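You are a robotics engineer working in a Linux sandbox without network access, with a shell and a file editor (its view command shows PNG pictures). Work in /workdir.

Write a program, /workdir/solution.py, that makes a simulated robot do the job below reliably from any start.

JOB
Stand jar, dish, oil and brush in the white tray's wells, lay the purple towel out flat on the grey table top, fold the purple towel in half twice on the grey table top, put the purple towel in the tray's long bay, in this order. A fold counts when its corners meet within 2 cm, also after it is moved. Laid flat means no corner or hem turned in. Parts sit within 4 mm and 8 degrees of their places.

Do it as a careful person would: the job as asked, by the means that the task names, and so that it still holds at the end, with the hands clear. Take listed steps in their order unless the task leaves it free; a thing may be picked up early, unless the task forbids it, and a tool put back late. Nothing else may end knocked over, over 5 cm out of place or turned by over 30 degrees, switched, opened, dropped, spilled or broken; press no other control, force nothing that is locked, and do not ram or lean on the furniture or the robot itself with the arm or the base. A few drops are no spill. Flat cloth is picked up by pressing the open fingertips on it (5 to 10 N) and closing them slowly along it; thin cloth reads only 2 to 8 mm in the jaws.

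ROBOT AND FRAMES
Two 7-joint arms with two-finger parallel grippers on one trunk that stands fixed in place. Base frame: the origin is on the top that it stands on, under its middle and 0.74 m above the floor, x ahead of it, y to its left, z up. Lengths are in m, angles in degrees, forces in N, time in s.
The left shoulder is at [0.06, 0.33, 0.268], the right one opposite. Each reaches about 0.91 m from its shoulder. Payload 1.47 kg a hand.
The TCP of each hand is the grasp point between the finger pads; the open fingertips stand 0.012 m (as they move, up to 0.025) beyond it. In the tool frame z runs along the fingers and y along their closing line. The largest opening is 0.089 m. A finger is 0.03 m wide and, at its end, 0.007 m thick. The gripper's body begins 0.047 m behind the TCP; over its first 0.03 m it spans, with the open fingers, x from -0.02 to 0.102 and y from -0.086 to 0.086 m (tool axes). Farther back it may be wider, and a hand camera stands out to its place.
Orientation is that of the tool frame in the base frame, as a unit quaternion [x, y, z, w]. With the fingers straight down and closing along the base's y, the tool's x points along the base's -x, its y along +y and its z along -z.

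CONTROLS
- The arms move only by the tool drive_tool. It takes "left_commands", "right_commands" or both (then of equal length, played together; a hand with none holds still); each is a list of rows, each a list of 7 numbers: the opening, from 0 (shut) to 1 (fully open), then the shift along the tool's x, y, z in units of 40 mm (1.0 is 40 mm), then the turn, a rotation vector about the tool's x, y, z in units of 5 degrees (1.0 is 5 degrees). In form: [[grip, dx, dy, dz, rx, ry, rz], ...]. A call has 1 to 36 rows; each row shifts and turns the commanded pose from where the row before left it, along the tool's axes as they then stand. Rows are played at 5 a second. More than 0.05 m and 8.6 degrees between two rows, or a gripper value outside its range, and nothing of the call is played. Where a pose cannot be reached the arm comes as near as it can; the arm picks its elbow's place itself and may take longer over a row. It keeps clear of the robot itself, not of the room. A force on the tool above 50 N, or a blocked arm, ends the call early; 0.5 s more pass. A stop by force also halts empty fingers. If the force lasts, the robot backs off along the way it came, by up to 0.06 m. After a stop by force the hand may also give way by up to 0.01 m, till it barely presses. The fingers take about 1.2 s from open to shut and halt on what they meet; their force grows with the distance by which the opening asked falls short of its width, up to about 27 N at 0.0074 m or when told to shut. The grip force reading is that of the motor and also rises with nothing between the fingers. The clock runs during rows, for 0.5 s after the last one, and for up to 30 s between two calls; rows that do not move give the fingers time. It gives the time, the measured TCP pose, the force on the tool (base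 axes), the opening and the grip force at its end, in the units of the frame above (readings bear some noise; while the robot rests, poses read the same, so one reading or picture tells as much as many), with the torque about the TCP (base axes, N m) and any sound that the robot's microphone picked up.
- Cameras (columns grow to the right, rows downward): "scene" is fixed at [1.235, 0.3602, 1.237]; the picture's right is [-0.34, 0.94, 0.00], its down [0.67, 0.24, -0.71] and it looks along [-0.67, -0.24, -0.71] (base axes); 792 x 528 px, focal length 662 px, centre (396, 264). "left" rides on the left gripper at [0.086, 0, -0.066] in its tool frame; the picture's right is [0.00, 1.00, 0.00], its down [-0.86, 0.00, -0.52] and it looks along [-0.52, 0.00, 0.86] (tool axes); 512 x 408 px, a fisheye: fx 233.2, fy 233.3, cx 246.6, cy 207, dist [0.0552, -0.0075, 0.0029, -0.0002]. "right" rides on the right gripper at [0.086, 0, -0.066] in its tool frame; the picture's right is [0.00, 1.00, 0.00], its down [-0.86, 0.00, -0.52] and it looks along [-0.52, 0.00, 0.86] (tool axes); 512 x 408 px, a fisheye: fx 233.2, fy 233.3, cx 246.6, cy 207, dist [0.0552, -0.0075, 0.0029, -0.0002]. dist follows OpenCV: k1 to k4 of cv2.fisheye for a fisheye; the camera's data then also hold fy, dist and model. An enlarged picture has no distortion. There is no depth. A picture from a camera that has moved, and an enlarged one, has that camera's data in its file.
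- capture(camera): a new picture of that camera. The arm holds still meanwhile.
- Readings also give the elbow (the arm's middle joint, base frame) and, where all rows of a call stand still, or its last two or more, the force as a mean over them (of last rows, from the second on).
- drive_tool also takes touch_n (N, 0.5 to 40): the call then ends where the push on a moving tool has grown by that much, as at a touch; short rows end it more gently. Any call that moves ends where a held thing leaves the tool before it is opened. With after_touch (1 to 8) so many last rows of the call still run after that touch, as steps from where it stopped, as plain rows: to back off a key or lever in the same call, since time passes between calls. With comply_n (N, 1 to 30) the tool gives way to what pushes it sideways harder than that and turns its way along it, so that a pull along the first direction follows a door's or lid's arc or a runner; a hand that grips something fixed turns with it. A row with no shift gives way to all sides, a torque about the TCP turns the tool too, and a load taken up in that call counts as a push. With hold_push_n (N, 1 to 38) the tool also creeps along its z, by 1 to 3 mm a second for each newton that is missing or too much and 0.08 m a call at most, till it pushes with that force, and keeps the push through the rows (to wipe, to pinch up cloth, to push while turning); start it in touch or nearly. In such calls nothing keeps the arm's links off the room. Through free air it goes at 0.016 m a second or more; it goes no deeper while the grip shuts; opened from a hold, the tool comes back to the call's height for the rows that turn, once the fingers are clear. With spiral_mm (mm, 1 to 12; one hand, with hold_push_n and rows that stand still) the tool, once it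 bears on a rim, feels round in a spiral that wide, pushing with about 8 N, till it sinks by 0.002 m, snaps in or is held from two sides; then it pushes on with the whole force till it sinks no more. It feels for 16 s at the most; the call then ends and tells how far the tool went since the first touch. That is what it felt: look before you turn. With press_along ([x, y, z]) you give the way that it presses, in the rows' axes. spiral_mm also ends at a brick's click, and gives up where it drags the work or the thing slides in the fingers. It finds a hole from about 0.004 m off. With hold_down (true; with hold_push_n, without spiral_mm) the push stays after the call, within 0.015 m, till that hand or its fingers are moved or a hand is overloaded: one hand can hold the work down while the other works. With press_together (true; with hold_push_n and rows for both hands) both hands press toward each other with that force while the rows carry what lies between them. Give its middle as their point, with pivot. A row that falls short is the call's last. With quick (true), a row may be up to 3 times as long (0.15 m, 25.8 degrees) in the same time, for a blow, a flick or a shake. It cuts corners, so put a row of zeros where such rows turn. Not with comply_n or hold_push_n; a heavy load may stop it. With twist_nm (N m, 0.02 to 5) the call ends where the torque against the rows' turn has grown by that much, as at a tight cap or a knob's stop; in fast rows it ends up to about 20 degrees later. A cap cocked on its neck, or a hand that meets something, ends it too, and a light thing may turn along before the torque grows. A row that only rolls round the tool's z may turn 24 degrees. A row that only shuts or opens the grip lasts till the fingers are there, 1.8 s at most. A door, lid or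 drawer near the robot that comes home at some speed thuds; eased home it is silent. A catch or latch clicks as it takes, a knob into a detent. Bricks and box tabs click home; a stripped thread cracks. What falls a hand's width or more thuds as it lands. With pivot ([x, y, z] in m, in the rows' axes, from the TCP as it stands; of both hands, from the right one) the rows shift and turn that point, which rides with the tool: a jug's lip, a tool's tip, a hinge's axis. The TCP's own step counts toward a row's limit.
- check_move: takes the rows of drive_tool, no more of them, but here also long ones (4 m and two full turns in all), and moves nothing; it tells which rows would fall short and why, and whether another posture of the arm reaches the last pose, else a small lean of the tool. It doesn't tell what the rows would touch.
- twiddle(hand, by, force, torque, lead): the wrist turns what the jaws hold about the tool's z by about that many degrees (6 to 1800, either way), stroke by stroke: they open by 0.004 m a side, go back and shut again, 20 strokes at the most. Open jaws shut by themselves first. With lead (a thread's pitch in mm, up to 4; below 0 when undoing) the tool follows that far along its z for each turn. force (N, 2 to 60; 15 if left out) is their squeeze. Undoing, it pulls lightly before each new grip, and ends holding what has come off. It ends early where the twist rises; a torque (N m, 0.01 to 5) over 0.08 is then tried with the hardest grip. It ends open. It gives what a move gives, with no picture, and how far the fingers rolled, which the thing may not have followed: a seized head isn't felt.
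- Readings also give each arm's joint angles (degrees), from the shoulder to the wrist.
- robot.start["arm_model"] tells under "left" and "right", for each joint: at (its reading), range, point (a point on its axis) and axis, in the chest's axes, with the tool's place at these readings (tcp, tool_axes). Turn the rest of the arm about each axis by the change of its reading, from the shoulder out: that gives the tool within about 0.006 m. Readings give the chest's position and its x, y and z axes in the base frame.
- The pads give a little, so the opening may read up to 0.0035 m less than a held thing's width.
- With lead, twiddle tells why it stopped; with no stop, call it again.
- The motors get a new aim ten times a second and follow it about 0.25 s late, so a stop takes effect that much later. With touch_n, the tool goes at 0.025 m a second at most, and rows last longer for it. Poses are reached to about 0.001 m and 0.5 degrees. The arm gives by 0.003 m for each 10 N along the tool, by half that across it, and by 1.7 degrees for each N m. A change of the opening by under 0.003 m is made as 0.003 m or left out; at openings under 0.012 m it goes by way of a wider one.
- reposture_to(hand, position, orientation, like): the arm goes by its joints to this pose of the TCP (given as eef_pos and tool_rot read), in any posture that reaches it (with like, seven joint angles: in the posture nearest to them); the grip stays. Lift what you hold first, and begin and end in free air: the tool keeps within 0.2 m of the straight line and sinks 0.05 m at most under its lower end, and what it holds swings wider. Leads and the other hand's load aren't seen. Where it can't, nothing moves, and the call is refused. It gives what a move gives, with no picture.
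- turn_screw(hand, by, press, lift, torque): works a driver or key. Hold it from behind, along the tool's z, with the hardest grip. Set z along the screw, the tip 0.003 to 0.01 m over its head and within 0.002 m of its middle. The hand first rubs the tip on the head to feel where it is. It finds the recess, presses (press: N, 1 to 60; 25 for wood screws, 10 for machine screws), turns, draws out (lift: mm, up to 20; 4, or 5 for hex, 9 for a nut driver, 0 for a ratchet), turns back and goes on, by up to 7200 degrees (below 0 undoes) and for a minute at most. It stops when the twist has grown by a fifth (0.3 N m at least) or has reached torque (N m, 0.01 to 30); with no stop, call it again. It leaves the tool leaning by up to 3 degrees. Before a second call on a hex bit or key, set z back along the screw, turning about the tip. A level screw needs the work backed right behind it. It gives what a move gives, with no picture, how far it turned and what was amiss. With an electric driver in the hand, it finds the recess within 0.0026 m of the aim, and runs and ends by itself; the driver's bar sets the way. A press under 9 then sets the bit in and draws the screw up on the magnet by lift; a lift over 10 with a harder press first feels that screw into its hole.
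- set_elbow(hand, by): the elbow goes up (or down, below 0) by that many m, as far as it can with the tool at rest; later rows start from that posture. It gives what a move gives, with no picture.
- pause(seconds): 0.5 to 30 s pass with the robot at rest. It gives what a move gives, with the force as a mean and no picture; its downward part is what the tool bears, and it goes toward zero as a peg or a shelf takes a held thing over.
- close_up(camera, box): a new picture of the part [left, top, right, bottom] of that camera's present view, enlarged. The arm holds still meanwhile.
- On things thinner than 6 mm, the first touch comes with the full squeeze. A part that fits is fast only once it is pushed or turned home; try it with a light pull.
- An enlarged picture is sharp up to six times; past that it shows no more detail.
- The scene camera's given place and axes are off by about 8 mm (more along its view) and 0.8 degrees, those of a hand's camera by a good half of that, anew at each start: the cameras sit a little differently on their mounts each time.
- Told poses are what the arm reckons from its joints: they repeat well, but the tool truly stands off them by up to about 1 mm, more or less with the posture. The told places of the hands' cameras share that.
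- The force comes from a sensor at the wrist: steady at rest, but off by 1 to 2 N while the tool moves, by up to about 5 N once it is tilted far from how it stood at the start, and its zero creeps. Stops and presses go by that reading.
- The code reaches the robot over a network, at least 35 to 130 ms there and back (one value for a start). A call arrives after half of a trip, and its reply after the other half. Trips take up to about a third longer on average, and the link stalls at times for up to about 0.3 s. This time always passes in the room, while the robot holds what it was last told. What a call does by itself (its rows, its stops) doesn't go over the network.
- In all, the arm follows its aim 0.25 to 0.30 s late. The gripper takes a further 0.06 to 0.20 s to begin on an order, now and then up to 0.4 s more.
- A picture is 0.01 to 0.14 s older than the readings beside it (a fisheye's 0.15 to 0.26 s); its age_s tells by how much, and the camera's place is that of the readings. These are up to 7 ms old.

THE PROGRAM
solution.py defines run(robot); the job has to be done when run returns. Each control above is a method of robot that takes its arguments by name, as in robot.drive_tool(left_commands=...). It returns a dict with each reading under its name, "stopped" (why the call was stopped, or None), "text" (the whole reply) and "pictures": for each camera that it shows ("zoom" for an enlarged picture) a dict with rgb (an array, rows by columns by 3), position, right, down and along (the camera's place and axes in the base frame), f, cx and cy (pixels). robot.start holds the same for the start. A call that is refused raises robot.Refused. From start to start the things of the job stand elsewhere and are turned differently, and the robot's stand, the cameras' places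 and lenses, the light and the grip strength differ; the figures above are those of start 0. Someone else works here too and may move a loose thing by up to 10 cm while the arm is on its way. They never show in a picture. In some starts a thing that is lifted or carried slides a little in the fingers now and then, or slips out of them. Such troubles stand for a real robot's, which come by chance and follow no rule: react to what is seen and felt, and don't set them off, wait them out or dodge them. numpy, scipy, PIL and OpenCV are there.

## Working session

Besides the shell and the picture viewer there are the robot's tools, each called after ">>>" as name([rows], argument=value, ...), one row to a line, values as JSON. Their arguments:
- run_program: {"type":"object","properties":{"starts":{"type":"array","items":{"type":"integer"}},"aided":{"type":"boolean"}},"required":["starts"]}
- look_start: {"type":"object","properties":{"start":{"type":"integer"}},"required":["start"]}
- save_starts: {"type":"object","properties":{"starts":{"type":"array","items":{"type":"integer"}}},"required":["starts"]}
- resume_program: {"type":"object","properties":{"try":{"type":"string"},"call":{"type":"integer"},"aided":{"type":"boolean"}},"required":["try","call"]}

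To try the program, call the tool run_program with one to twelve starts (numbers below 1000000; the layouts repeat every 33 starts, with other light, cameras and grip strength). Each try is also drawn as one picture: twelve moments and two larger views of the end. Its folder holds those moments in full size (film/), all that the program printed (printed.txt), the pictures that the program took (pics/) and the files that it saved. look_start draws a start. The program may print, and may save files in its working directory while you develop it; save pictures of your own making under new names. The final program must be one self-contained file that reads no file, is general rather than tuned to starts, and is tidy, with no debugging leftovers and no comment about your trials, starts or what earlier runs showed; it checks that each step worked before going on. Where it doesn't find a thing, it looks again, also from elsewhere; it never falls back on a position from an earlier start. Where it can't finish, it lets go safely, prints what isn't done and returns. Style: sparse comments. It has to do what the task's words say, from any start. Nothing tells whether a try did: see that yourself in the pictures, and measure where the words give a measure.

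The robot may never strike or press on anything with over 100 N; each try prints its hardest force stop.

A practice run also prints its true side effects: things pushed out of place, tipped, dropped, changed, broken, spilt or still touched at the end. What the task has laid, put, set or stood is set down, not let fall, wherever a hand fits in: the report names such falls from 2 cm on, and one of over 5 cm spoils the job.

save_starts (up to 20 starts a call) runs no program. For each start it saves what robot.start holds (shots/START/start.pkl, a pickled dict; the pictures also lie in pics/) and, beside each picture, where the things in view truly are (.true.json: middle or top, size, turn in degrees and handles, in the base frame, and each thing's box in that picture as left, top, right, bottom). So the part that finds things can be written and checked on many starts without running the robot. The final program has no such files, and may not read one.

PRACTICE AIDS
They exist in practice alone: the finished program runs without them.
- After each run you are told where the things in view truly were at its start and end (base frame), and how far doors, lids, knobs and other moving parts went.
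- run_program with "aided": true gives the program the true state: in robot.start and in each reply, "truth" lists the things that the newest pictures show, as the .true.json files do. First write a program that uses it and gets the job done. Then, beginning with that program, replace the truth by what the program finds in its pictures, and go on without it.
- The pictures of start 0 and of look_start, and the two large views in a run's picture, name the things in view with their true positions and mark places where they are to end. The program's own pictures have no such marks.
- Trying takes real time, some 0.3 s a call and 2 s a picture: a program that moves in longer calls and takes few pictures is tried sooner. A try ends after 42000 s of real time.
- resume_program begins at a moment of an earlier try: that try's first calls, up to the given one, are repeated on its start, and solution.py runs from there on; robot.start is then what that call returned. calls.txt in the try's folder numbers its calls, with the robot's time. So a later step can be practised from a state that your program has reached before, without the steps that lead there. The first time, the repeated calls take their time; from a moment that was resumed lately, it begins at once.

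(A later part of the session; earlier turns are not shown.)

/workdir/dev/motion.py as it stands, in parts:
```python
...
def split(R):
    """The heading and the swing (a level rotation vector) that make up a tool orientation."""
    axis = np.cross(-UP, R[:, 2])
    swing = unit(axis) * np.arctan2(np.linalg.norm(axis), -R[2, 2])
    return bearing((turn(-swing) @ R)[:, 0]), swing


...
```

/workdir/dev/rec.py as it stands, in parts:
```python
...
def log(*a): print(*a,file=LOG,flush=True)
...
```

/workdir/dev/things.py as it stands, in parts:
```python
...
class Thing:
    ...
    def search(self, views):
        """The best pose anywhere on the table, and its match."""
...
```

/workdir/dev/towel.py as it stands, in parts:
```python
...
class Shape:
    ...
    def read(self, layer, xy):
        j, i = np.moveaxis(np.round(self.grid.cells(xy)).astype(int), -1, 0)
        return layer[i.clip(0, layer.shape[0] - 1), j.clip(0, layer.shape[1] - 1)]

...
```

```bash
cd /workdir && cat dev/tray.py dev/colours.py dev/things.py dev/grips.py
```

```text
# ---------------------------------------------------------------- tray

TRAY_HALF = vec(0.100, 0.175)
TRAY_TOP = 0.018
PLATE_TOP = 0.017
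BAY_FLOOR = 0.004
BAY = (vec(-0.095, -0.169), vec(0.095, 0.097))
WELLS = {"jar": (-0.065, 0.133, 0.026), "dish": (-0.009, 0.133, 0.019),
         "oil": (0.036, 0.133, 0.014), "brush": (0.076, 0.133, 0.0115)}


def on_tray(pose, xy):
    """Tray coordinates (wells towards +y) to the table's; a pose is x, y and a turn."""
    xy = np.asarray(xy, float)
    return pose[:2] + xy[..., :1] * way(pose[2]) + xy[..., 1:2] * perp(way(pose[2]))


def off_tray(pose, xy):
    d = np.asarray(xy, float)[..., :2] - pose[:2]
    return np.stack([d @ way(pose[2]), d @ perp(way(pose[2]))], -1)


def tray_edges(wells):
    """Rows of x, y, z, the normal towards the darker side, and 1 on a well's brim."""
    edges = []
    for n in (vec(1, 0), vec(0, 1), vec(-1, 0), vec(0, -1)):
        half = abs(perp(n) @ TRAY_HALF) - 0.02
        edges += [(*(n * TRAY_HALF + perp(n) * s), TRAY_TOP, *n, 0) for s in np.arange(-half, half, 0.005)]
    for x, y, r in (WELLS[name] for name in wells):
        edges += [(*(vec(x, y) + r * way(a)), PLATE_TOP, *-way(a), 1) for a in np.arange(0, 360, 0.18 / r)]
    return np.array(edges)


def spot_tray(view, wells, turned=0, within=180):
    """A rough pose of the tray and how well its outline stands out there."""
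    grid = Grid((0.0, -0.25), (0.75, 0.72), 0.003)
    points = grid.points(TRAY_TOP)
    light = cv2.GaussianBlur(view.sample(points, view.light()), (0, 0), 1.0)
    usable = ndimage.binary_erosion(view.sees(points, 3), iterations=3)
    slope = [np.clip(g * usable / 0.06, -1, 1).astype(np.float32) for g in np.gradient(light)]
    slope = [cv2.GaussianBlur(g, (0, 0), 1.0) for g in slope]
    edges, half = tray_edges(wells), 70
    best = (-np.inf, None)
    for angle in turned + np.arange(-within, within + 1, 2.0):
        pose = vec(0, 0, angle)
        i, j = np.round(on_tray(pose, edges[:, :2]) / grid.cell).astype(int).T + half
        score = 0
        for g, n in zip(slope, on_tray(pose, edges[:, 3:5]).T):
            pattern = np.zeros((2 * half + 1,) * 2, np.float32)
            pattern[i, j] = -n / len(edges)
            score = score + cv2.filter2D(g, -1, pattern, borderType=cv2.BORDER_CONSTANT)
        _, top, _, where = cv2.minMaxLoc(score)
        if top > best[0]:
            best = (top, vec(*grid.metres(where), wrap(angle)))
    return best[1], best[0]


def edges_in_view(view, pose, edges):
    """Those edges that the picture shows against their background, not over their own wall."""
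    spots = np.column_stack([on_tray(pose, edges[:, :2]), edges[:, 2]])
    outward = ((spots - view.origin)[:, :2] * (on_tray(pose, edges[:, 3:5]) - pose[:2])).sum(1)
    return edges[((edges[:, 5] > 0) | (outward > -0.01)) & view.sees(spots, 4) & ~view.behind_hand(spots)]


def trace_tray(view, pose, edges, reach):
    """The pixels where the picture shows these edges, looked for along their normals."""
    edges = edges_in_view(view, pose, edges)
    if len(edges) == 0:
        return np.zeros((0, 2)), edges
    spots, normals = on_tray(pose, edges[:, :2]), on_tray(pose, edges[:, 3:5]) - pose[:2]
    steps = np.linspace(-reach, reach, 41)
    line = np.dstack([spots[:, None] + steps[:, None] * normals[:, None], np.repeat(edges[:, 2:3], 41, 1)])
    profile = view.sample(line, view.light())
    drop = -ndimage.gaussian_filter1d(profile, 0.0006 / (steps[1] - steps[0]) + 0.5, axis=1, order=1, mode="nearest")
    rows = np.arange(len(edges))
    k = np.argmax(drop * np.exp(-0.7 * (steps / reach) ** 2), axis=1).clip(1, 39)
    a, b, c = (drop[rows, k + d] for d in (-1, 0, 1))
    shift = np.clip((a - c) / (2 * np.minimum(a - 2 * b + c, -1e-9)), -1, 1) * (steps[1] - steps[0])
    found = line[rows, k] + np.column_stack([normals * shift[:, None], 0 * shift])
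    sharp = b / (steps[1] - steps[0]) > 12
    keep = sharp & (k > 1) & (k < 39) & view.sees(found, 4) & ~view.behind_hand(found)
    return view.project(found[keep]), edges[keep]


def fit_tray(views, pose, wells, calibrate=False):
    """Refines the tray's pose, and if asked the camera's mounting; also gives the share of edges met."""
    edges = tray_edges(wells)
    x = np.concatenate([pose, np.zeros(2), views[0].fix])
    prior = vec(0, 0, 0, 1500, 1500, 120, 120, 120, 150, 150, 100)
    free = len(x) if calibrate else 5

    def misses(part):
        y = np.concatenate([part, x[free:]])
        out = []
        for view, (pixels, e) in zip(views, traced):
            view.mount(y[5:])
            off = ((off_tray(y[:3], view.on_plane(pixels, e[:, 2:3])) - e[:, :2]) * e[:, 3:5]).sum(1)
            out.append((off - y[3:5][e[:, 5].astype(int)]) / 0.0004)
        return np.concatenate(out + [(y * prior)[3:free]])

    for reach in (0.016, 0.009, 0.005, 0.003, 0.002):
        if calibrate and reach > 0.01:
            alone = [fit_tray([v], spot_tray(v, wells, pose[2], 4)[0], wells)[0] for v in views]
            traced = [trace_tray(v, own, edges, 0.004) for v, own in zip(views, alone)]
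        elif not calibrate or reach < 0.006:
            traced = [trace_tray(v, x[:3], edges[edges[:, 5] == 0] if reach > 0.006 else edges, reach) for v in views]
        if sum(len(e) for _, e in traced) < 40:
            return pose, views[0].fix, 0.0
        x[:free] = least_squares(misses, x[:free], loss="cauchy", f_scale=reach / 0.002,
                                 x_scale=np.where(np.arange(free) == 2, 0.3, 0.002)).x
        met = np.sum(np.abs(misses(x[:free])[:3 - free]) < 2.5)
    return vec(x[0], x[1], wrap(x[2])), x[5:], met / (len(edges) * len(views))


def tray_agrees(view, pose, wells):
    """The share of the tray's edges in open view that the picture shows where this pose puts them."""
    edges = edges_in_view(view, pose, tray_edges(wells))
    pixels, found = trace_tray(view, pose, edges, 0.006)
    off = ((off_tray(pose, view.on_plane(pixels, found[:, 2:3])) - found[:, :2]) * found[:, 3:5]).sum(1)
    return (np.sum(np.abs(off) < 0.002) + 3) / (len(edges) + 3)


# ---------------------------------------------------------------- colours

# Shades of each material against the table's grey: log red/green, log blue/green, log brightness, their spreads.
SHADES = {
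    "table": [(0, 0, 0.02, .016, .014, .13), (0.01, 0, -0.5, .025, .02, .35)],
    "white": [(0.12, -0.06, 0.1, .05, .02, .2), (0.05, -0.03, 0.3, .03, .02, .13)],
    "board": [(0.26, -0.05, 0.05, .06, .018, .25), (0.20, -0.03, 0.24, .03, .014, .1)],
    "towel": [(0.32, 0.42, -0.6, .09, .13, .5), (0.37, 0.51, -0.13, .04, .06, .16)],
    "black": [(0.18, -0.05, -1.7, .1, .11, .27), (0.05, -0.03, -1.45, .045, .04, .33)],
    "gold": [(0.34, -0.55, -0.75, .035, .06, .22), (0.34, -0.43, -0.4, .11, .07, .22)],
    "glare": [(0.11, -0.26, 0.35, .03, .08, .13)],
    "blue": [(-0.12, 0.15, -0.2, .05, .03, .18), (-0.01, 0.11, -0.13, .06, .028, .16)],
    "amber": [(0.49, -0.85, -0.6, .09, .17, .23), (0.33, -1.06, -0.22, .05, .1, .13), (0.25, -0.8, -0.05, .045, .15, .14)],
    "copper": [(0.47, -0.24, -0.64, .04, .033, .19), (0.53, -0.2, -0.42, .12, .03, .19), (0.33, -0.15, -0.37, .06, .035, .3)],
    "bristle": [(0.21, 0.02, -0.05, .04, .022, .25), (0.14, 0.01, 0.3, .03, .017, .12)],
}


def tints(rgb):
    r, g, b = np.moveaxis(np.log(np.asarray(rgb, np.float32) + 12), -1, 0)
    return np.stack([r - g, b - g, (r + g + b) / 3], -1)


def table_grey(view, tray):
    points = Grid(TABLE[0], TABLE[1], 0.006).points(0)
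    bare = view.sees(points, 3) & ~view.behind_hand(points)
    bare &= (np.abs(off_tray(tray, points)) > TRAY_HALF + 0.01).any(-1)
    tint = tints(view.sample(points))[bare]
    tint = tint[(np.abs(tint[:, :2]) < 0.17).all(1) & (tint[:, 2] > 3.8)]
    return np.median(tint, axis=0) if len(tint) > 30 else vec(0, 0, 4.9)


def classify(view, tray):
    """Gives the view, for each material, a map of the chance that a pixel shows it."""
    tint = (tints(cv2.GaussianBlur(view.rgb, (0, 0), 0.8)) - table_grey(view, tray)).astype(np.float32)
    like = {}
    for name, shades in SHADES.items():
        like[name] = sum((1 + (((tint - s[:3]) / s[3:]) ** 2).sum(-1) / 8) ** -5.5 / s[3:].prod()
                         for s in np.array(shades, np.float32)) / len(shades)
    total = sum(like.values())
    view.purple = np.minimum(tint[..., 0] / 0.36, tint[..., 1] / 0.48)
    view.chance = {name: (x / total).astype(np.float32) for name, x in like.items()}
    spots = view.on_plane(np.dstack(np.indices(total.shape)[::-1]), TRAY_TOP)
    over_tray = (np.abs(off_tray(tray, spots)) < TRAY_HALF).all(-1)
    view.chance["china"] = np.where(over_tray, 0.5 * view.chance["white"], view.chance["white"])
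    return view


# ---------------------------------------------------------------- the small things

TABLE = (vec(-0.16, -0.64), vec(0.615, 0.54))
BOARD_TOP = 0.006

# Outlines from the foot up: height, radius and the materials that may show on the way to that point.
OUTLINES = {
    "jar": [(0, 0, None), (0, .025, None), (.026, .025, "china"), (.038, .025, "gold"), (.038, 0, "gold glare sheen")],
    "dish": [(0, 0, None), (0, .018, "blue"), (.030, .018, "blue bristle"), (.030, .012, "blue bristle"),
             (.030, 0, "blue")],
    "oil": [(0, 0, None), (0, .0125, "amber gold"), (.015, .013, "amber gold"), (.035, .013, "amber gold label"),
            (.043, .013, "amber gold"), (.048, .0077, "amber gold"), (.060, .0077, "black"), (.061, .005, "black"),
            (.076, .005, "black"), (.076, 0, "black")],
    "brush": [(0, 0, None), (0, .0105, "copper"), (.040, .0105, "copper"), (.063, .0145, "bristle"),
              (.072, .011, "bristle"), (.076, 0, "bristle")],
}
PART_WHITE = {"label": 0.6, "sheen": 0.4}
GRIP_BANDS = {"jar": (0.006, 0.036, 0.05), "dish": (0.005, 0.029, 0.036),
              "oil": (0.006, 0.042, 0.026), "brush": (0.004, 0.038, 0.021)}
SEAT_GRIP = {"jar": 0.04, "dish": 0.0405, "oil": 0.045, "brush": 0.055}
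HOVER = 0.09
MARKS = {"jar": ("gold", 0.035, 0.02), "dish": ("blue", 0.015, 0.015),
         "oil": ("amber", 0.023, 0.012), "brush": ("copper", 0.02, 0.01)}


class Thing:
    """A thing that is round about its axis; a pose is its foot and the direction to its top."""

    def __init__(self, name):
        self.name, self.foot, self.axis, self.views = name, None, UP, []
        self.staged, self.doubted, self.hidden_below = False, None, -1.0
        outline = OUTLINES[name]
        self.rings = np.array([o[:2] for o in outline])
        self.height, self.radius = self.rings.max(0)
        skin, self.paints = [], []
        for (h0, r0, _), (h1, r1, paint) in zip(outline, outline[1:]):
            length, pitch = np.hypot(h1 - h0, r1 - r0), self.radius / 6 + 0.001
            n = int(length / pitch) + 1
            for t in (np.arange(n) + 0.5) / n:
                r, m = r0 + t * (r1 - r0), int(2 * np.pi * (r0 + t * (r1 - r0)) / pitch) + 2
                for c, s in way((np.arange(m) + 0.38 * len(skin)) * 360 / m).T:
                    normal = vec(c * (h1 - h0), s * (h1 - h0), r0 - r1) / length
                    skin.append((r * c, r * s, h0 + t * (h1 - h0), *normal, r / m * length / n))
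                    self.paints.append(paint)
        self.skin, self.paints = np.array(skin), np.array(self.paints, object)

    @property
    def middle(self):
        return self.foot + self.axis * self.height / 2

    @property
    def stands(self):
        return self.axis[2] > 0.8

    @staticmethod
    def frames(axes):
        a = np.cross(axes, vec(0.7, 0.1, 0.71))
        a /= np.linalg.norm(a, axis=-1, keepdims=True)
        return np.stack([a, np.cross(axes, a), axes], -2)

    def points(self):
        return self.foot + self.skin[:, :3] @ self.frames(self.axis)

    def distance(self, points):
        d = points - self.foot
        h = d @ self.axis
        off = np.sqrt(np.maximum((d * d).sum(-1) - h * h, 0)) - np.interp(h, *self.rings[1:np.argmax(self.rings[:, 0]) + 1].T)
        beyond = np.maximum(-h, h - self.height)
        return np.where((off > 0) & (beyond > 0), np.hypot(off, beyond), np.maximum(off, beyond))

    def shown(self, view):
        """The share of the thing that is in a picture's open view."""
        return np.mean(view.sees(self.points(), 1) & ~view.behind_hand(self.points()))

    def lowest(self, feet, axes):
        rise = axes[..., 2:]
        return feet[..., 2] + (self.rings[:, 0] * rise - self.rings[:, 1] * np.sqrt(1.000001 - rise ** 2)).min(-1)

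    def match(self, views, feet, axes, thin=1):
        """For each pose, from -1 to 1, how well the pictures show the thing's colours where they ought to be."""
        frames = self.frames(axes)
        hit, whole = np.zeros(len(feet)), 0.0
        for paint in sorted(set(self.paints) - {None}):
            skin = self.skin[self.paints == paint][::thin]
            points, normals = feet[:, None] + skin[:, :3] @ frames, skin[:, 3:6] @ frames
            for view in views:
                if paint not in view.cache:
                    shown = sum(view.chance["white"] * PART_WHITE[m] if m in PART_WHITE else view.chance[m]
                                for m in paint.split())
                    view.cache[paint] = cv2.GaussianBlur(2 * shown - 1, (0, 0), 1.0)
                to_eye = view.origin - feet - axes * self.height / 2
                to_eye /= np.linalg.norm(to_eye, axis=1, keepdims=True)
                area = np.maximum(np.einsum("nkd,nd->nk", normals, to_eye), 0) * skin[:, 6]
                open_view = view.sees(points, 1) & ~view.behind_hand(points) & (points[..., 2] > self.hidden_below)
                hit += (area * open_view * view.sample(points, view.cache[paint])).sum(1)
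                whole += skin[:, 6].sum() * 0.28
        return hit / whole

    def refine(self, views, foot, axis, floor=(0.0, TRAY_TOP), reach=0.005, rounds=9, upright=False):
        """The best pose near this one that rests between two heights, and its match."""
        random = np.random.default_rng(0)
        mean = np.concatenate([foot + axis * self.height / 2, axis])
        spread = vec(reach, reach, reach / 2, *[0 if upright else reach * 25] * 3)
        for k in range(rounds):
            x = mean + spread * random.standard_normal((60, 6)) * (np.arange(60) > 0)[:, None]
            x[:, 3:] /= np.linalg.norm(x[:, 3:], axis=1, keepdims=True)
            low = self.lowest(x[:, :3] - x[:, 3:] * self.height / 2, x[:, 3:])
            x[:, 2] += np.clip(low, *floor) - low
            fit = self.match(views, x[:, :3] - x[:, 3:] * self.height / 2, x[:, 3:], 2 if k < rounds - 3 else 1)
            best = x[np.argsort(-fit)[:8]]
            mean, spread = best.mean(0), 0.45 * spread + 0.55 * best.std(0)
        axis = unit(mean[3:])
        if axis[2] > 0.85 and not upright:
            level = self.refine(views, mean[:3] - UP * self.height / 2, UP, floor, 0.002, 5, True)
            if level[2] > fit.max() - 0.025 or self.height > 0.05:
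                return level
        return mean[:3] - axis * self.height / 2, axis, float(fit.max())

    def sits(self, views, tray):
        """Whether the pictures show the thing upright and down in its well."""
        seat = at(on_tray(tray, WELLS[self.name][:2]), BAY_FLOOR)
        self.hidden_below = PLATE_TOP
        foot, _, fit = self.refine(views, seat, UP, (BAY_FLOOR, TRAY_TOP), 0.004, upright=True)
        self.foot, self.axis, self.views, self.hidden_below = seat, UP, [], -1.0
        return fit > 0.05 and np.linalg.norm((foot - seat) * (1, 1, 0.5)) < 0.005

    def search(self, views):
        """The best pose anywhere on the table, and its match."""
        material, mark, size = MARKS[self.name]
        grid = Grid(TABLE[0], TABLE[1], 0.003)
        ways = [UP] + [at(way(a), 0) for a in range(0, 360, 15)]
        found = []
        for axes, z in ((np.array(ways[:1]), mark + 0.003), (np.array(ways[1:]), self.radius)):
            points = grid.points(z)
            seen = [v.sees(points, 1) & ~v.behind_hand(points) for v in views]
            votes = sum(v.sample(points, v.chance[material]) * s for v, s in zip(views, seen)) / (sum(seen) + 0.5)
            votes = cv2.GaussianBlur(votes, (0, 0), 0.6 * size / grid.cell)
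            peaks = np.argwhere((votes == ndimage.maximum_filter(votes, 9)) & (votes > max(0.08, 0.35 * votes.max())))
            shifts = np.array([(x, y, 0) for x in (-0.006, 0, 0.006) for y in (-0.006, 0, 0.006)])
            tried = []
            for i, j in sorted(peaks, key=lambda p: -votes[p[0], p[1]])[:5]:
                turned = np.repeat(axes, len(shifts), 0)
                feet = points[i, j] + np.tile(shifts, (len(axes), 1)) - turned * mark
                fit = self.match(views, feet, turned, 3)
                tried.append((fit.max(), feet[fit.argmax()], turned[fit.argmax()]))
            for _, foot, axis in sorted(tried, key=lambda t: -t[0])[:2]:
                foot, axis, fit = self.refine(views, foot, axis)
                found.append((foot, axis, fit - (0.15 if axis[2] < 0.8 and self.height < 0.05 else 0)))
        return max(found, key=lambda f: f[2], default=(None, UP, -1.0))


# ---------------------------------------------------------------- grips

def box_points(low, high, step):
    axes = [np.linspace(a, b, int(np.ceil((b - a) / step)) + 1) for a, b in zip(low, high)]
    points = np.stack(np.meshgrid(*axes), -1).reshape(-1, 3)
    return points[(np.isclose(points, low) | np.isclose(points, high)).any(1)]


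HAND_BODY = np.vstack([box_points(*b) for b in (
    ((-0.02, -0.053, -0.08), (0.032, 0.053, -0.047), 0.014), ((-0.038, -0.053, -0.16), (0.039, 0.053, -0.08), 0.027),
    ((-0.058, -0.018, -0.12), (-0.038, 0.018, -0.085), 0.02), ((0.077, -0.014, -0.102), (0.114, 0.014, -0.068), 0.015),
    ((-0.04, -0.04, -0.3), (0.04, 0.04, -0.16), 0.04))])


def finger_points(width):
    half, tip = width / 2, tip_reach(width)
    knuckle = vec(0, 0.053 + 0.42 * width, -0.04 - 0.33 * width)
    link = np.linspace(vec(0, half + 0.013, tip - 0.045), knuckle, 5)
    one = np.vstack([box_points((-0.016, half, tip - 0.012), (0.016, half + 0.007, tip), 0.008),
                     box_points((-0.016, half, tip - 0.045), (0.016, half + 0.013, tip - 0.012), 0.013)]
                    + [link + vec(x, 0, 0) for x in (-0.018, 0, 0.018)])
    return np.vstack([one, one * vec(1, -1, 1)])


class Room:
    """What a hand has to keep clear of."""

    grid = Grid(TABLE[0], TABLE[1], 0.004)

    def __init__(self):
        self.board = np.zeros(self.grid.shape, bool)
        self.cloth = np.zeros(self.grid.shape, bool)
        self.things = {name: Thing(name) for name in WELLS}

    def learn(self, views):
        for mask, material, z in ((self.board, "board", BOARD_TOP), (self.cloth, "towel", 0.015)):
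            points = self.grid.points(z)
            seen = [v.sees(points, 2) & ~v.behind_hand(points) for v in views]
            votes = sum(v.sample(points, v.chance[material]) * s for v, s in zip(views, seen))
            mask[sum(seen) > 0] = (votes > 0.45 * sum(seen))[sum(seen) > 0]
            mask[:] = ndimage.binary_opening(mask, iterations=2)
        self.board[:] = filled_hull(self.board)

    def survey(self, tray):
        """Prepares the heights of what lies flat, and the distances from the towel's edge."""
        spots = off_tray(tray, self.grid.points(0))
        self.floor = BOARD_TOP * ndimage.binary_dilation(self.board)
        self.floor[(np.abs(spots) < TRAY_HALF + 0.004).all(-1)] = TRAY_TOP
        self.floor[((spots > BAY[0] + 0.004) & (spots < BAY[1] - 0.004)).all(-1)] = BAY_FLOOR
        self.off_cloth = self.grid.cell * (ndimage.distance_transform_edt(~self.cloth) if self.cloth.any() else 99)
        self.off_cloth = self.off_cloth - self.grid.cell * ndimage.distance_transform_edt(self.cloth)

    def read(self, layer, points):
        j, i = np.moveaxis(np.round(self.grid.cells(points)).astype(int), -1, 0)
        return layer[i.clip(0, layer.shape[0] - 1), j.clip(0, layer.shape[1] - 1)]

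    def above_floor(self, points):
        return (points[..., 2] - self.read(self.floor, points)).min(-1)

    def gaps(self, points, but=None):
        """How far these points stay from anything rigid, and from the towel."""
        rigid = [np.linalg.norm(points[..., :2] - s, axis=-1) - np.where(points[..., 2] < 0.02, 0.065, 0.052)
                 for s in SHOULDER.values()]
        rigid += [t.distance(points) for t in self.things.values() if t.foot is not None and t is not but]
        inside = self.read(self.off_cloth, points)
        soft = np.maximum(inside, points[..., 2] - np.clip(0.015 - inside, 0.015, 0.055))
        return np.min(rigid, axis=(0, -1)), soft.min(-1)


def filled_hull(mask):
    labels, n = ndimage.label(ndimage.binary_closing(mask, iterations=8))
    if n == 0:
        return mask
    part = np.argwhere(mask & (labels == 1 + np.argmax(np.bincount(labels.ravel())[1:])))
    box = cv2.boxPoints(cv2.minAreaRect(part[:, ::-1].astype(np.float32)))
    return cv2.fillConvexPoly(np.zeros(mask.shape, np.uint8), np.round(box).astype(np.int32), 1) > 0


class Grip:
    """A hand's pose on a thing, with the thing's foot and axis in the tool's frame once it is held."""

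    def __init__(self, hand, thing, p, R, opening, over_foot=0.0, score=0.0):
        self.hand, self.thing, self.p, self.R, self.opening = hand, thing, p, R, opening
        self.over_foot, self.score = over_foot, score
        self.axis = unit((thing.axis @ R) * vec(1, 0, 1))
        self.foot = ((thing.middle - p) @ R) * vec(1, 0, 1) - self.axis * thing.height / 2

    def pose_for(self, foot, axis, heading):
        """The tool's pose that brings the thing to a place; the axis lies in the heading's upright plane."""
        now = np.arctan2(axis[:2] @ way(heading), axis[2])
        lean = np.degrees(np.arctan2(self.axis[0], -self.axis[2]) - now)
        R = tool(heading, wrap(lean), heading)
        return foot - R @ self.foot, R


def plan_grip(room, hand, thing, near=None):
    """The best grip, if asked close to an earlier one; those count more that let the thing be stood up."""
    low, high, width = GRIP_BANDS[thing.name]
    band = thing.foot + np.linspace(low, high, 16)[:, None] * thing.axis
    shifts = np.array([(u, 0, v) for u in np.arange(-0.015, 0.016, 0.003) for v in np.arange(-0.034, 0.016, 0.002)])
    shut = np.vstack([HAND_BODY, finger_points(width)])
    first = bearing(thing.axis) if not thing.stands else radial(hand, thing.foot)
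    found = []
    for heading in first + np.arange(0, 360, 10):
        for lean in (0, 8, -8, 15, -15, 22, -22, 29, -29, 35, -35, 42, -42, 50, 57, 64):
            R = tool(heading, lean, heading)
            skew = abs(R[:, 1] @ thing.axis)
            pitch = np.degrees(np.arccos(-R[:, 2] @ thing.axis))
            if near and Rotation.from_matrix(near.R.T @ R).magnitude() > 0.3:
                continue
            if skew > 0.37 or plain_posture(hand, band[8] - 0.012 * R[:, 2], R)[1] < -4:
                continue
            p = band.mean(0) + shifts @ R.T
            seen = (band - p[:, None]) @ R
            held = ((np.abs(seen[..., 0]) < 0.015) & (np.abs(seen[..., 2] - 0.003) < 0.021)).mean(1) * (high - low)
            above = (p - thing.foot) @ thing.axis + (shut @ (thing.axis @ R)).min()
            palm = ((thing.points() @ R[:, 2]).min() - p @ R[:, 2]) + 0.047
            ok = (held > 0.009) & (p[:, 2] + (shut @ R[2]).min() > 0.002) & (palm > 0.005)
            worth = np.minimum(held, 0.024) * 600 - 150 * np.abs(seen[:, 8, 0]) + 18 * (above > 0.003)
            for k in np.flatnonzero(ok)[np.argsort(-worth[ok])]:
                if room.above_floor(p[k] + shut @ R.T) > 0.0015:
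                    found.append((worth[k] - 12 * skew - (pitch / 40) ** 2 - abs(lean) / 30, p[k], R, above[k], skew))
                    break
    best = None
    for worth, p, R, above, skew in sorted(found, key=lambda f: -f[0]):
        if best and worth < best.score:
            break
        spare = min(plain_posture(hand, p + UP * z, R)[1] for z in (0, HOVER))
        for play in (0.022, 0.012) if spare > 0 else ():
            opening = min(2 * thing.radius + play + skew * thing.height / 2, FULL_OPEN)
            rigid, soft = room.gaps(p + np.vstack([HAND_BODY, finger_points(opening)]) @ R.T, thing)
            score = worth - 100 * (0.022 - play) - max(0.014 - rigid, 0) * 900 - max(0.006 - soft, 0) * 500
            score -= max(10 - spare, 0) * 0.8
            if rigid > 0.002 and (not best or score > best.score):
                best = Grip(hand, thing, p, R, opening, above, score)
    return best


def plan_place(room, grip, upright):
    """A free spot in the middle of the table, to stand the held thing on or to lay it down the handy way round."""
    hand, thing = grip.hand, grip.thing
    hull = np.vstack([HAND_BODY, finger_points(grip.opening)])
    options = []
    for spot in (vec(x, y) for x in np.arange(0.24, 0.53, 0.04) for y in np.arange(-0.18, 0.11, 0.04)):
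        around = np.array([at(spot + r * way(a), 0.005) for a in range(0, 360, 30) for r in (0, 0.03, 0.055)])
        free = min(*room.gaps(around, thing), 0.04)
        if free < 0.005 or room.above_floor(around) < 0.004 or not in_reach("left", at(spot, 0.15), tool(0)):
            continue
        for heading in radial(hand, spot) + np.arange(-160, 161, 20):
            axis = UP if upright else unit(at(way(heading) * np.sign(grip.axis[0]), 0))
            askew = 0 if upright else abs(wrap(bearing(axis) - radial(hand, spot)))
            foot = at(spot, 0) if upright else at(spot, thing.radius) - axis * thing.height / 2
            p, R = grip.pose_for(foot, axis, heading)
            spare = min(plain_posture(hand, p + UP * z, R)[1] for z in (0, HOVER))
            score = 400 * free + min(spare, 15) / 3 - 12 * np.linalg.norm(spot - (0.42, -0.04)) - askew / 12
            score -= abs(wrap(heading - split(grip.R)[0])) / 90
            if spare > 3:
                options.append((score, p, R, foot, axis))
    best = (-np.inf, None)
    for score, p, R, foot, axis in sorted(options, key=lambda o: -o[0])[:150]:
        score -= 900 * max(0.02 - min(room.gaps(p + hull @ R.T, thing)), -room.above_floor(p + hull @ R.T), 0)
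        if score > best[0] and best_arc(hand, (grip.p, grip.R), (p, R))[1] > 0:
            best = (score, (p, R, foot, axis))
    if best[1] is None:
        raise Failed(f"there is no free spot for the {thing.name}")
    return best[1]
```

```bash
cd /workdir && cat dev/rec.py tmp/g.py tmp/l.sh; cat runs/059_start1/log.txt | head -150; ls runs | tail -15; df -h . | tail -1
```

```text
import pickle, traceback, time
T0=time.time()
np.set_printoptions(precision=4, suppress=True, linewidth=250)
LOG=open('log.txt','w')
def log(*a): print(*a,file=LOG,flush=True)
TN={'jar':'hand cream jar','dish':'dappen dish','oil':'cuticle oil bottle','brush':'dust brush'}
def mm(x): return np.round(np.asarray(x)*1000).astype(int).tolist()
class Rec(Base):
    D=[]; tag=''; T={}; n=0; limit=1e9; ang=0
    def now(self): return '[%d %.0fs %.0fm]'%(self.n,self.state['time'],(time.time()-T0)/60)
    def call(self,name,**a):
        if self.state['time']>self.limit: raise RuntimeError('time limit')
        try: o=super().call(name,**a)
        except self.robot.Refused as e:
            log('!! refused',self.now(),name,e); raise
        finally: Rec.n+=1
        if (o.get('stopped') and 'changed by as much' not in o['stopped']) or 'leant' in o['text'] or 'short' in o['text']: log('!!',self.now(),name,(o.get('stopped') or '')[:110],[l for l in o['text'].split('\n') if 'leant' in l or 'short' in l])
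        if name=='drive_tool' and a.get('touch_n')==3.5: log(' taut',bool(o['stopped']),'%.3f'%np.linalg.norm(self.pos('left')-self.pos('right')),np.round(self.force('left'),1),np.round(self.force('right'),1))
        if name in('capture','close_up'):
            for t in o.get('truth') or []: self.T[t['name']]=t
            pic=dict(list(o['pictures'].values())[0]); pic['jpg']=cv2.imencode('.jpg',pic.pop('rgb'),[1,96,cv2.IMWRITE_JPEG_SAMPLING_FACTOR,0x111111])[1]
            self.D.append(dict(tag=self.tag,n=self.n,cam=a['camera'],pic=pic,truth=o.get('truth'),state={k:v for k,v in self.state.items() if k not in('truth','text','arm_model')},fix=self.fix.get(a['camera']),tray=self.tray))
        return o
    def tagged(self,tag,f,*a,**k):
        old,self.tag=self.tag,tag
        try: return f(*a,**k)
        finally: self.tag=old
    def err(self,th):
        t=self.T.get(TN[th.name])
        return '%s e%s tilt %.0f/%s'%(th.name,mm(th.middle-t['centre']),np.degrees(np.arccos(th.axis[2])),t['tilt']) if t and th.foot is not None else th.name+' %s'%(th.foot is not None and mm(th.middle))
    def calibrate(self,h):
        super().calibrate(h); log('calibrated',self.now(),h,repr(self.fix[h]))
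    def move_tray(self,goal,*a,**k):
        r=self.tagged('tray',super().move_tray,goal,*a,**k); log('tray',self.now(),self.tray,'from',r); return r
    def survey(self,hand,xy):
        self.tagged('items',super().survey,hand,xy)
        log('survey',self.now(),xy[:2],*['| '+self.err(t)+' %.2f'%t.match(t.views,t.foot[None],t.axis[None])[0] for t in self.loose() if t.views])
    def still_there(self,hand,th):
        ok=self.tagged('hover',super().still_there,hand,th)
        log(' hover',ok,self.err(th),bool(th.views) and '%.2f'%th.match(th.views[-1:],th.foot[None],th.axis[None])[0]); return ok
    def shut_on(self,g):
        ok=super().shut_on(g); hd=split(g.R)[0]
        if g.score or not ok: log(' shut',self.now(),g.hand,g.thing.name,ok,'w %.1f'%(self.width(g.hand)*1000),'sc %.0f hd %.0f lean %.0f pitch %.0f'%(g.score,hd,np.degrees(np.arcsin(g.R[:2,2]@way(hd))),np.degrees(np.arctan2(g.axis[0],-g.axis[2]))),'dz %.1f'%((self.pos(g.hand)-g.p)[2]*1000))
        return ok
    def carry(self,g,p,R):
        ok=super().carry(g,p,R)
        if g.score or not ok: log(' carried',ok,mm(p),'hd %.0f'%split(R)[0],'miss',mm(self.pos(g.hand)-p),'j',np.round(self.state[g.hand+'_joint angles']))
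        return ok
    def check_wells(self):
        self.tagged('wells',super().check_wells); log('wells',self.now(),self.tray,'empty',self.empty_wells,*['| '+self.err(t) for n,t in self.room.things.items() if n not in self.empty_wells][-1:])
    def put_back(self,g): log('!! put back'); super().put_back(g)
    def tt(self):
        t=self.T.get('purple towel')
        if not t: return ''
        C=np.array(t['own_corners']); return 'TRUE %s top %d open %.2f spread %.0f'%(mm(C),t['top_z']*1000,t['lies_open'],1000*np.linalg.norm(C[:,None,:2]-C[None,:,:2],axis=-1).max())
    def outline(self,*a,**k):
        s=self.tagged('towel',super().outline,*a,**k); self.D[-1]['z']=s.z
        if s.cover>0.03:
            T=self.T.get('purple towel'); C=np.array(T['own_corners']) if T else np.full((4,3),9.)
            def lab(c):
                e=np.linalg.norm(C[:,:2]-c.p,axis=1); k=e.argmin(); return '%s%.1f'%('[%d e%d]'%(k,e[k]*1000) if e[k]<0.015 else 'x',c.flaw)
            log('outline',self.now(),'' if s.whole else 'PART','cover %.2f'%s.cover,'size',mm(s.frame()[3]),'sides',mm(s.sides()),'dent',mm(s.dent()),*[lab(c) for c in s.corners()[:5]],'|',self.tt())
        return s
    def pinch(self,P,*a,**k):
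        ok=super().pinch(P,*a,**k); log(' pinch',self.now(),ok,*['%s %s hd %.0f w %.1f/%.0f dz %.0f'%(h,mm(p.edge),p.heading,self.width(h)*1000,self.state[h+'_gripper_force'],(self.pos(h)-p.pose(0)[0])[2]*1000) for h,p in P.items()]); return ok
    def move_cloth(self,P,s):
        ok=super().move_cloth(P,s); log(' moved cloth',self.now(),ok,*['%s w %.1f/%.0f miss %s'%(h,self.width(h)*1000,self.state[h+'_gripper_force'],mm(self.pos(h)-P[h][-1][0])) for h in P]); return ok
    def sharpen(self,h,c,sh):
        r=self.tagged('corner',super().sharpen,h,c,sh); T=self.T.get('purple towel')
        if T: log(' sharp',h,mm(r),'was',mm(c-r),'true',*[mm(q-at(r,0)) for q in np.array(T['own_corners']) if np.linalg.norm(q[:2]-r)<0.04])
        return r
    def lay(self,*a):
        r=super().lay(*a); log(' laid %.3f'%r); return r
    def scene(self,box=(130,230,470,490)): self.tagged('scene',self.call,'close_up',camera='scene',box=list(box))
    def gaps(self,tag):
        C=np.array(self.T['purple towel']['own_corners']); a=C[0]-C[3]; n=unit(np.array(self.T['purple towel']['centre'])[:2]-C[:,:2].mean(0))
        ang=self.tray[2] if tag[0] in 'SH' else self.ang; Q=turn(vec(0,0,-np.radians(ang))); C=C@Q.T
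        log(tag,self.now(),'z',mm(C[:,2]),'1-0',mm(C[1]-C[0]),'2-3',mm(C[2]-C[3]),*(['c0',mm(C[0]),'c3',mm(C[3])] if tag[0]=='O' else []),*(['0-3',mm(C[0]-C[3]),'SPREAD',mm(np.linalg.norm(C[:,None,:2]-C[None,:,:2],axis=-1).max())] if tag[0]!='O' else []))
    def mark(self,tag):
        self.tagged('mark',self.call,'close_up',camera='scene',box=[130,230,470,490]); self.gaps(tag)
    def save(self): pickle.dump(self.D,open('views.pkl','wb'))
_ta=tray_agrees
def tray_agrees(*a):
    r=_ta(*a); log(' agrees %.2f'%r); return r
import sys,glob,re
tags=sys.argv[2].split('|') if len(sys.argv)>2 else None
R=[]
for d in sorted(glob.glob('/workdir/runs/%s*'%sys.argv[1])):
    L=open(d+'/log.txt').read().split('\n')
    v=' '.join(l[8:] for l in L if l.startswith('VARIANT'))
    w=[ '/'.join(re.findall(r' w ([0-9.]+)',l)) for l in L if l.startswith((' pinch',' moved'))]
    o='V%s #%s w %s\n '%(v,d.split('start')[-1],' '.join(w[-7:]))
    for l in L:
        t=l.split(' ')[0]
        if l.startswith(('!!','Refused')) or 'Error' in t or 'Failed' in t: o+=' |'+l[:110]
        elif ' 1-0 ' in l and (tags is None or t in tags):
            g=[eval(x) for x in re.findall(r'\[[-0-9, ]+\]',l)]
            o+=' |%s '%t[:3]+' '.join(['z%d,%d'%(g[0][1],g[0][2])] if t[0]=='O' else [])+''.join(' %d,%d'%tuple(x[:2]) for x in g[1:4])+(' S'+l.split('SPREAD ')[-1] if 'SPREAD' in l else '')
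    R.append(o)
print('\n'.join(sorted(R)))
#!/bin/bash
# usage: l.sh run [first line]
for d in /workdir/runs/$1*; do echo "== ${d##*/}"; grep -vE "^(calibrated|tray|  +[~^])" $d/log.txt | tail -n +${2:-1} | sed -E 's/size \[[^]]*\] //; s/ miss \[[^]]*\]//g; s/, /,/g; s/ [0-9]+m\]/]/; s/ spread [0-9]+//; s/ open [0-9.]+//' | cut -c1-220; done
calibrated [16 27s 1m] left array([ 0.01  ,  0.0101,  0.0037, -0.0007,  0.0006, -0.0144])
calibrated [29 51s 1m] right array([ 0.0024,  0.0078,  0.002 ,  0.0004, -0.0016,  0.0035])
VARIANT 0.0015
tray [46 86s 2m] [  0.4082   0.4195 -89.9945] from None
outline [53 98s 2m]  cover 0.26 size [191, 224] sides [122, 195, 189, 121] dent 27 [1 e2]0.9 [2 e1]1.9 x3.0 x3.1 x4.0 | TRUE [[407, -310, 27], [610, -367, 4], [471, -505, 3], [484, -315, 7]] top 53 open 0.27 spread 211
outline [59 104s 2m]  cover 0.26 size [193, 226] sides [182, 196, 172, 84] dent 44 [1 e1]0.5 [2 e0]1.3 x3.5 x4.4 x4.4 | TRUE [[407, -310, 27], [610, -367, 4], [471, -505, 3], [484, -315, 7]] top 53 open 0.27 spread 211
 slide [-44, 342] 35
outline [72 128s 3m]  cover 0.28 size [205, 223] sides [170, 210, 78, 205] dent 47 [1 e2]0.8 [2 e1]1.1 x3.8 | TRUE [[355, -11, 41], [581, -69, 4], [471, -187, 3], [423, 3, 3]] top 51 open 0.29 spread 233
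outline [78 134s 3m]  cover 0.28 size [208, 226] sides [176, 212, 81, 205] dent 46 [1 e1]0.8 [2 e1]1.4 x4.7 | TRUE [[355, -11, 41], [581, -69, 4], [471, -187, 3], [423, 3, 3]] top 51 open 0.29 spread 233
 pinch [84 153s 5m] True left [557, -77] hd -161 w 5.7/6 dz -2
 moved cloth [86 158s 5m] True left w 2.7/28 miss [-2, -1, -1]
outline [92 166s 5m]  cover 0.41 size [196, 398] sides [96, 379, 25, 383] dent 101 [2 e2]1.2 x2.4 x3.4 x3.5 x5.3 | TRUE [[333, -9, 28], [500, 156, 98], [494, -161, 3], [422, 9, 3]] top 98 open 0.36 spread 317
 pinch [97 178s 6m] True right [493, -137] hd 86 w 4.8/28 dz -2
 moved cloth [99 181s 6m] True left w 2.7/28 miss [0, 0, 0] right w 4.5/28 miss [0, -1, 1]
 taut True 0.365 [-0.1 -2.5 -0.2] [-0.2  2.8 -0.5]
 moved cloth [102 189s 7m] True left w 2.7/28 miss [1, -2, 0] right w 4.5/28 miss [0, -1, -1]
 laid 0.359
outline [114 207s 7m]  cover 1.00 size [280, 430] sides [273, 410, 272, 416] dent 13 [3 e0]1.1 [2 e3]1.3 [0 e1]1.4 [1 e2]1.5 | TRUE [[297, 223, 3], [574, 224, 10], [586, -185, 3], [310, -197, 3]] top 10 open 1.00 spread 500
FLAT [114 207s 7m]
 sharp right [308, -199] was [3, 3] true [2, 2, 3]
 sharp right [587, -189] was [-3, 4] true [-1, 4, 3]
 sharp left [573, 225] was [-3, -1] true [1, -1, 10]
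 sharp left [293, 222] was [5, -3] true [4, 1, 3]
 pinch [137 242s 8m] True left [574, 201] hd -88 w 4.5/28 dz 3 right [587, -165] hd 92 w 5.1/21 dz -2
 moved cloth [139 247s 8m] True left w 3.9/28 miss [1, 0, 2] right w 5.1/19 miss [1, 0, 1]
outline [151 264s 9m]  cover 0.53 size [152, 431] sides [135, 422, 147, 410] dent 13 x1.7 [2 e4]1.8 [1 e3]1.8 x2.8 [0 e8]4.0 | TRUE [[298, 224, 3], [264, 206, 4], [309, -202, 13], [316, -192, 3]] top 22 open 0.55 spread 426
ONCE [151 264s 9m] z [3, 4, 13, 3] 1-0 [-35, -17, 1] 2-3 [-7, -10, 10] c0 [306, 213, 3] c3 [309, -204, 3]
 sharp right [307, -204] was [-1, -1] true [2, 2, 13] [9, 12, 3]
 sharp right [263, 207] was [4, -4] true [35, 17, 3] [1, -1, 4]
 pinch [162 282s 9m] True right [298, 209] hd -176 w 12.3/12 dz -1
 moved cloth [164 289s 10m] True right w 12.3/12 miss [2, -1, 4]
outline [181 318s 11m]  cover 0.27 size [155, 214] sides [145, 203, 147, 200] dent 6 x1.2 x1.6 [1 e5]1.9 x2.3 | TRUE [[336, -204, 20], [303, -207, 24], [309, -200, 7], [317, -189, 3]] top 41 open 0.28 spread 33
outline [187 325s 11m]  cover 0.27 size [156, 214] sides [145, 204, 149, 203] dent 6 x1.2 x1.8 [1 e6]1.8 x2.7 | TRUE [[336, -204, 20], [303, -207, 24], [309, -200, 7], [317, -189, 3]] top 41 open 0.28 spread 33
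outline [193 331s 11m]  cover 0.27 size [155, 214] sides [145, 203, 148, 201] dent 6 x0.9 x1.8 [1 e6]1.9 x2.0 | TRUE [[336, -204, 20], [303, -207, 24], [309, -200, 7], [317, -189, 3]] top 41 open 0.28 spread 33
outline [199 336s 12m]  cover 0.27 size [156, 213] sides [145, 203, 150, 202] dent 7 x1.2 [1 e5]1.8 x1.9 x2.6 | TRUE [[336, -204, 20], [303, -207, 24], [309, -200, 7], [317, -189, 3]] top 41 open 0.28 spread 33
tray [217 371s 12m] [0.3208 0.2613 6.5125] from None
outline [224 382s 12m]  cover 0.27 size [155, 214] sides [145, 203, 147, 201] dent 6 x1.2 x1.5 [1 e5]1.6 x2.4 | TRUE [[336, -204, 20], [303, -207, 24], [309, -200, 7], [317, -189, 3]] top 41 open 0.28 spread 33
outline [230 389s 13m]  cover 0.27 size [156, 213] sides [147, 203, 150, 201] dent 7 x1.3 x1.7 [1 e6]1.8 x2.7 | TRUE [[336, -204, 20], [303, -207, 24], [309, -200, 7], [317, -189, 3]] top 41 open 0.28 spread 33
S0 [230 389s 13m] z [20, 24, 7, 3] 1-0 [-33, 1, 4] 2-3 [-9, -10, 4] 0-3 [17, -17, 17] SPREAD 33
 pinch [236 403s 13m] True left [351, 6] hd 7 w 14.4/16 dz 4
 moved cloth [238 411s 14m] True left w 13.5/11 miss [1, -1, 3]
outline [252 425s 15m]  cover 0.27 size [152, 214] sides [145, 199, 143, 202] dent 6 x1.1 [1 e1]1.3 x1.4 x2.6 | TRUE [[274, 133, 24], [254, 114, 18], [265, 128, 11], [274, 136, 7]] top 45 open 0.28 spread 30
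outline [258 430s 15m]  cover 0.27 size [153, 214] sides [148, 200, 147, 205] dent 6 [1 e0]1.1 x1.5 x1.9 x2.9 | TRUE [[274, 133, 24], [254, 114, 18], [265, 128, 11], [274, 136, 7]] top 45 open 0.28 spread 30
STOWED [258 430s 15m] z [24, 18, 11, 7] 1-0 [-22, -17, -6] 2-3 [-10, -7, 4] 0-3 [0, -3, 17] SPREAD 30
tray [274 459s 16m] [  0.3802   0.3132 127.7474] from None
outline [280 466s 16m]  cover 0.27 size [150, 215] sides [138, 206, 147, 198] dent 8 x1.2 [1 e3]1.7 x2.0 x2.3 | TRUE [[515, 342, 24], [543, 335, 18], [526, 338, 11], [514, 341, 7]] top 44 open 0.29 spread 30
outline [286 471s 16m]  cover 0.27 size [150, 217] sides [142, 207, 147, 201] dent 9 [1 e2]1.0 x1.2 x1.5 x2.4 | TRUE [[515, 342, 24], [543, 335, 18], [526, 338, 11], [514, 341, 7]] top 44 open 0.29 spread 30
HOME [286 471s 16m] z [24, 18, 11, 7] 1-0 [-23, -18, -6] 2-3 [-10, -8, 4] 0-3 [0, -1, 17] SPREAD 30
wells [292 481s 16m] [  0.38     0.3136 127.6915] empty ['jar', 'dish', 'oil', 'brush']
!! failed [292 481s 16m] tidy_up not in its well: jar, dish, oil, brush @ ['tidy_up']
058_start6
058_start8
058_start9
059_start0
059_start1
059_start13
059_start14
059_start15
059_start19
059_start2
059_start22
059_start25
059_start26
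059_start29
059_start8
/dev/vda        252G  3.8G   78G   5% /
```

```bash
cd /workdir && cat > tmp/st.py <<'E'
import sys,glob,re,numpy as np
R={'ONCE':[],'S0':[]}
for d in sorted(sum((glob.glob('/workdir/runs/%s*'%a) for a in sys.argv[1:]),[])):
    try: L=open(d+'/log.txt').read().split('\n')
    except: continue
    last=None
    for l in L:
        if l.startswith('outline'): last=l
        t=l.split(' ')[0]
        if t in R and last and ' 1-0 ' in l:
            g=[eval(x) for x in re.findall(r'\[[-0-9, ]+\]',l)]
            sz=eval(re.search(r'size (\[.*?\])',last).group(1)); sd=eval(re.search(r'sides (\[.*?\])',last).group(1)); de=int(re.search(r'dent (\d+)',last).group(1))
            e=max(np.hypot(*g[1][:2]),np.hypot(*g[2][:2])) if t=='ONCE' else int(l.split('SPREAD ')[-1])
            R[t].append((round(e),sz[0],sz[1],de))
for t in R: print(t,' '.join('%d:%d/%d/%d'%r for r in sorted(set(R[t]))))
E
python3 tmp/st.py 056 057 058 059; cat runs/059_start15/log.txt | grep -E "^(outline|FLAT| slide| laid)" | cut -c1-60,150-260 | head -20
```

```text
ONCE 7:142/428/5 10:141/425/6 10:146/428/9 11:141/428/8 11:143/430/8 11:144/428/9 13:141/424/6 13:141/427/7 13:141/427/8 13:142/427/8 13:142/428/8 13:143/427/7 13:143/427/8 13:145/428/6 14:142/421/7 14:142/426/7 15:141/428/7 15:142/426/10 15:142/427/8 15:145/426/8 16:140/427/5 16:142/425/7 16:142/427/7 16:142/427/9 16:142/428/7 16:143/427/8 17:139/428/11 17:143/429/9 18:142/426/12 19:139/425/7 19:142/429/10 21:139/428/9 21:142/430/14 23:144/427/12 24:141/426/7 24:141/427/8 27:139/430/9 30:140/428/8 39:152/431/13 149:180/413/64 277:277/420/69
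S0 7:150/214/7 7:152/209/6 8:146/215/7 8:147/213/7 9:145/213/6 9:147/214/6 10:149/214/6 10:149/215/6 11:145/210/6 11:145/212/4 11:145/213/6 11:145/217/6 12:145/212/4 12:145/213/7 12:146/210/5 12:146/212/5 12:147/210/8 13:146/213/5 13:153/212/7 14:145/212/6 14:146/210/6 15:144/211/8 16:154/212/8 17:153/211/7 18:148/214/8 19:146/214/7 21:147/213/6 22:149/216/4 24:145/216/5 24:149/211/6 25:147/215/9 28:150/218/12 33:156/213/7 137:184/203/41
outline [53 93s 2m]  cover 0.26 size [188, 225] sides [129, -307, 4], [456, -450, 3], [461, -261, 7]] top 53 open 0.27 spread 210
outline [59 98s 2m]  cover 0.26 size [192, 227] sides [127, -307, 4], [456, -450, 3], [461, -261, 7]] top 53 open 0.27 spread 210
 slide [-23, 288] 32
outline [72 120s 3m]  cover 0.28 size [201, 228] sides [149,, 4], [499, -161, 3], [407, 4, 3]] top 52 open 0.29 spread 229
outline [78 125s 3m]  cover 0.28 size [201, 233] sides [148,, 4], [499, -161, 3], [407, 4, 3]] top 52 open 0.29 spread 229
outline [92 157s 5m]  cover 0.39 size [172, 408] sides [98, 6, 98], [516, -129, 3], [410, 10, 3]] top 98 open 0.38 spread 315
 laid 0.363
outline [114 197s 6m]  cover 0.98 size [279, 426] sides [269566, 224, 8], [606, -190, 3], [332, -212, 3]] top 8 open 1.00 spread 506
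FLAT [114 197s 6m]
 slide [-28, 13] -6
outline [144 241s 7m]  cover 0.95 size [278, 420] sides [265550, 221, 9], [585, -179, 3], [312, -202, 3]] top 9 open 1.00 spread 503
 laid 0.368
outline [169 285s 9m]  cover 0.99 size [279, 428] sides [269600, 225, 8], [604, -192, 3], [328, -191, 3]] top 8 open 1.00 spread 507
FLAT [169 285s 9m]
 slide [-43, 7] -1
outline [199 327s 10m]  cover 0.95 size [279, 418] sides [26[565, 222, 8], [566, -179, 3], [291, -183, 3]] top 8 open 1.00 spread 500
 laid 0.355
outline [224 372s 12m]  cover 0.98 size [277, 427] sides [26[580, 219, 7], [622, -192, 3], [349, -215, 3]] top 7 open 1.00 spread 507
FLAT [224 372s 12m]
 slide [-31, 19] -7
```

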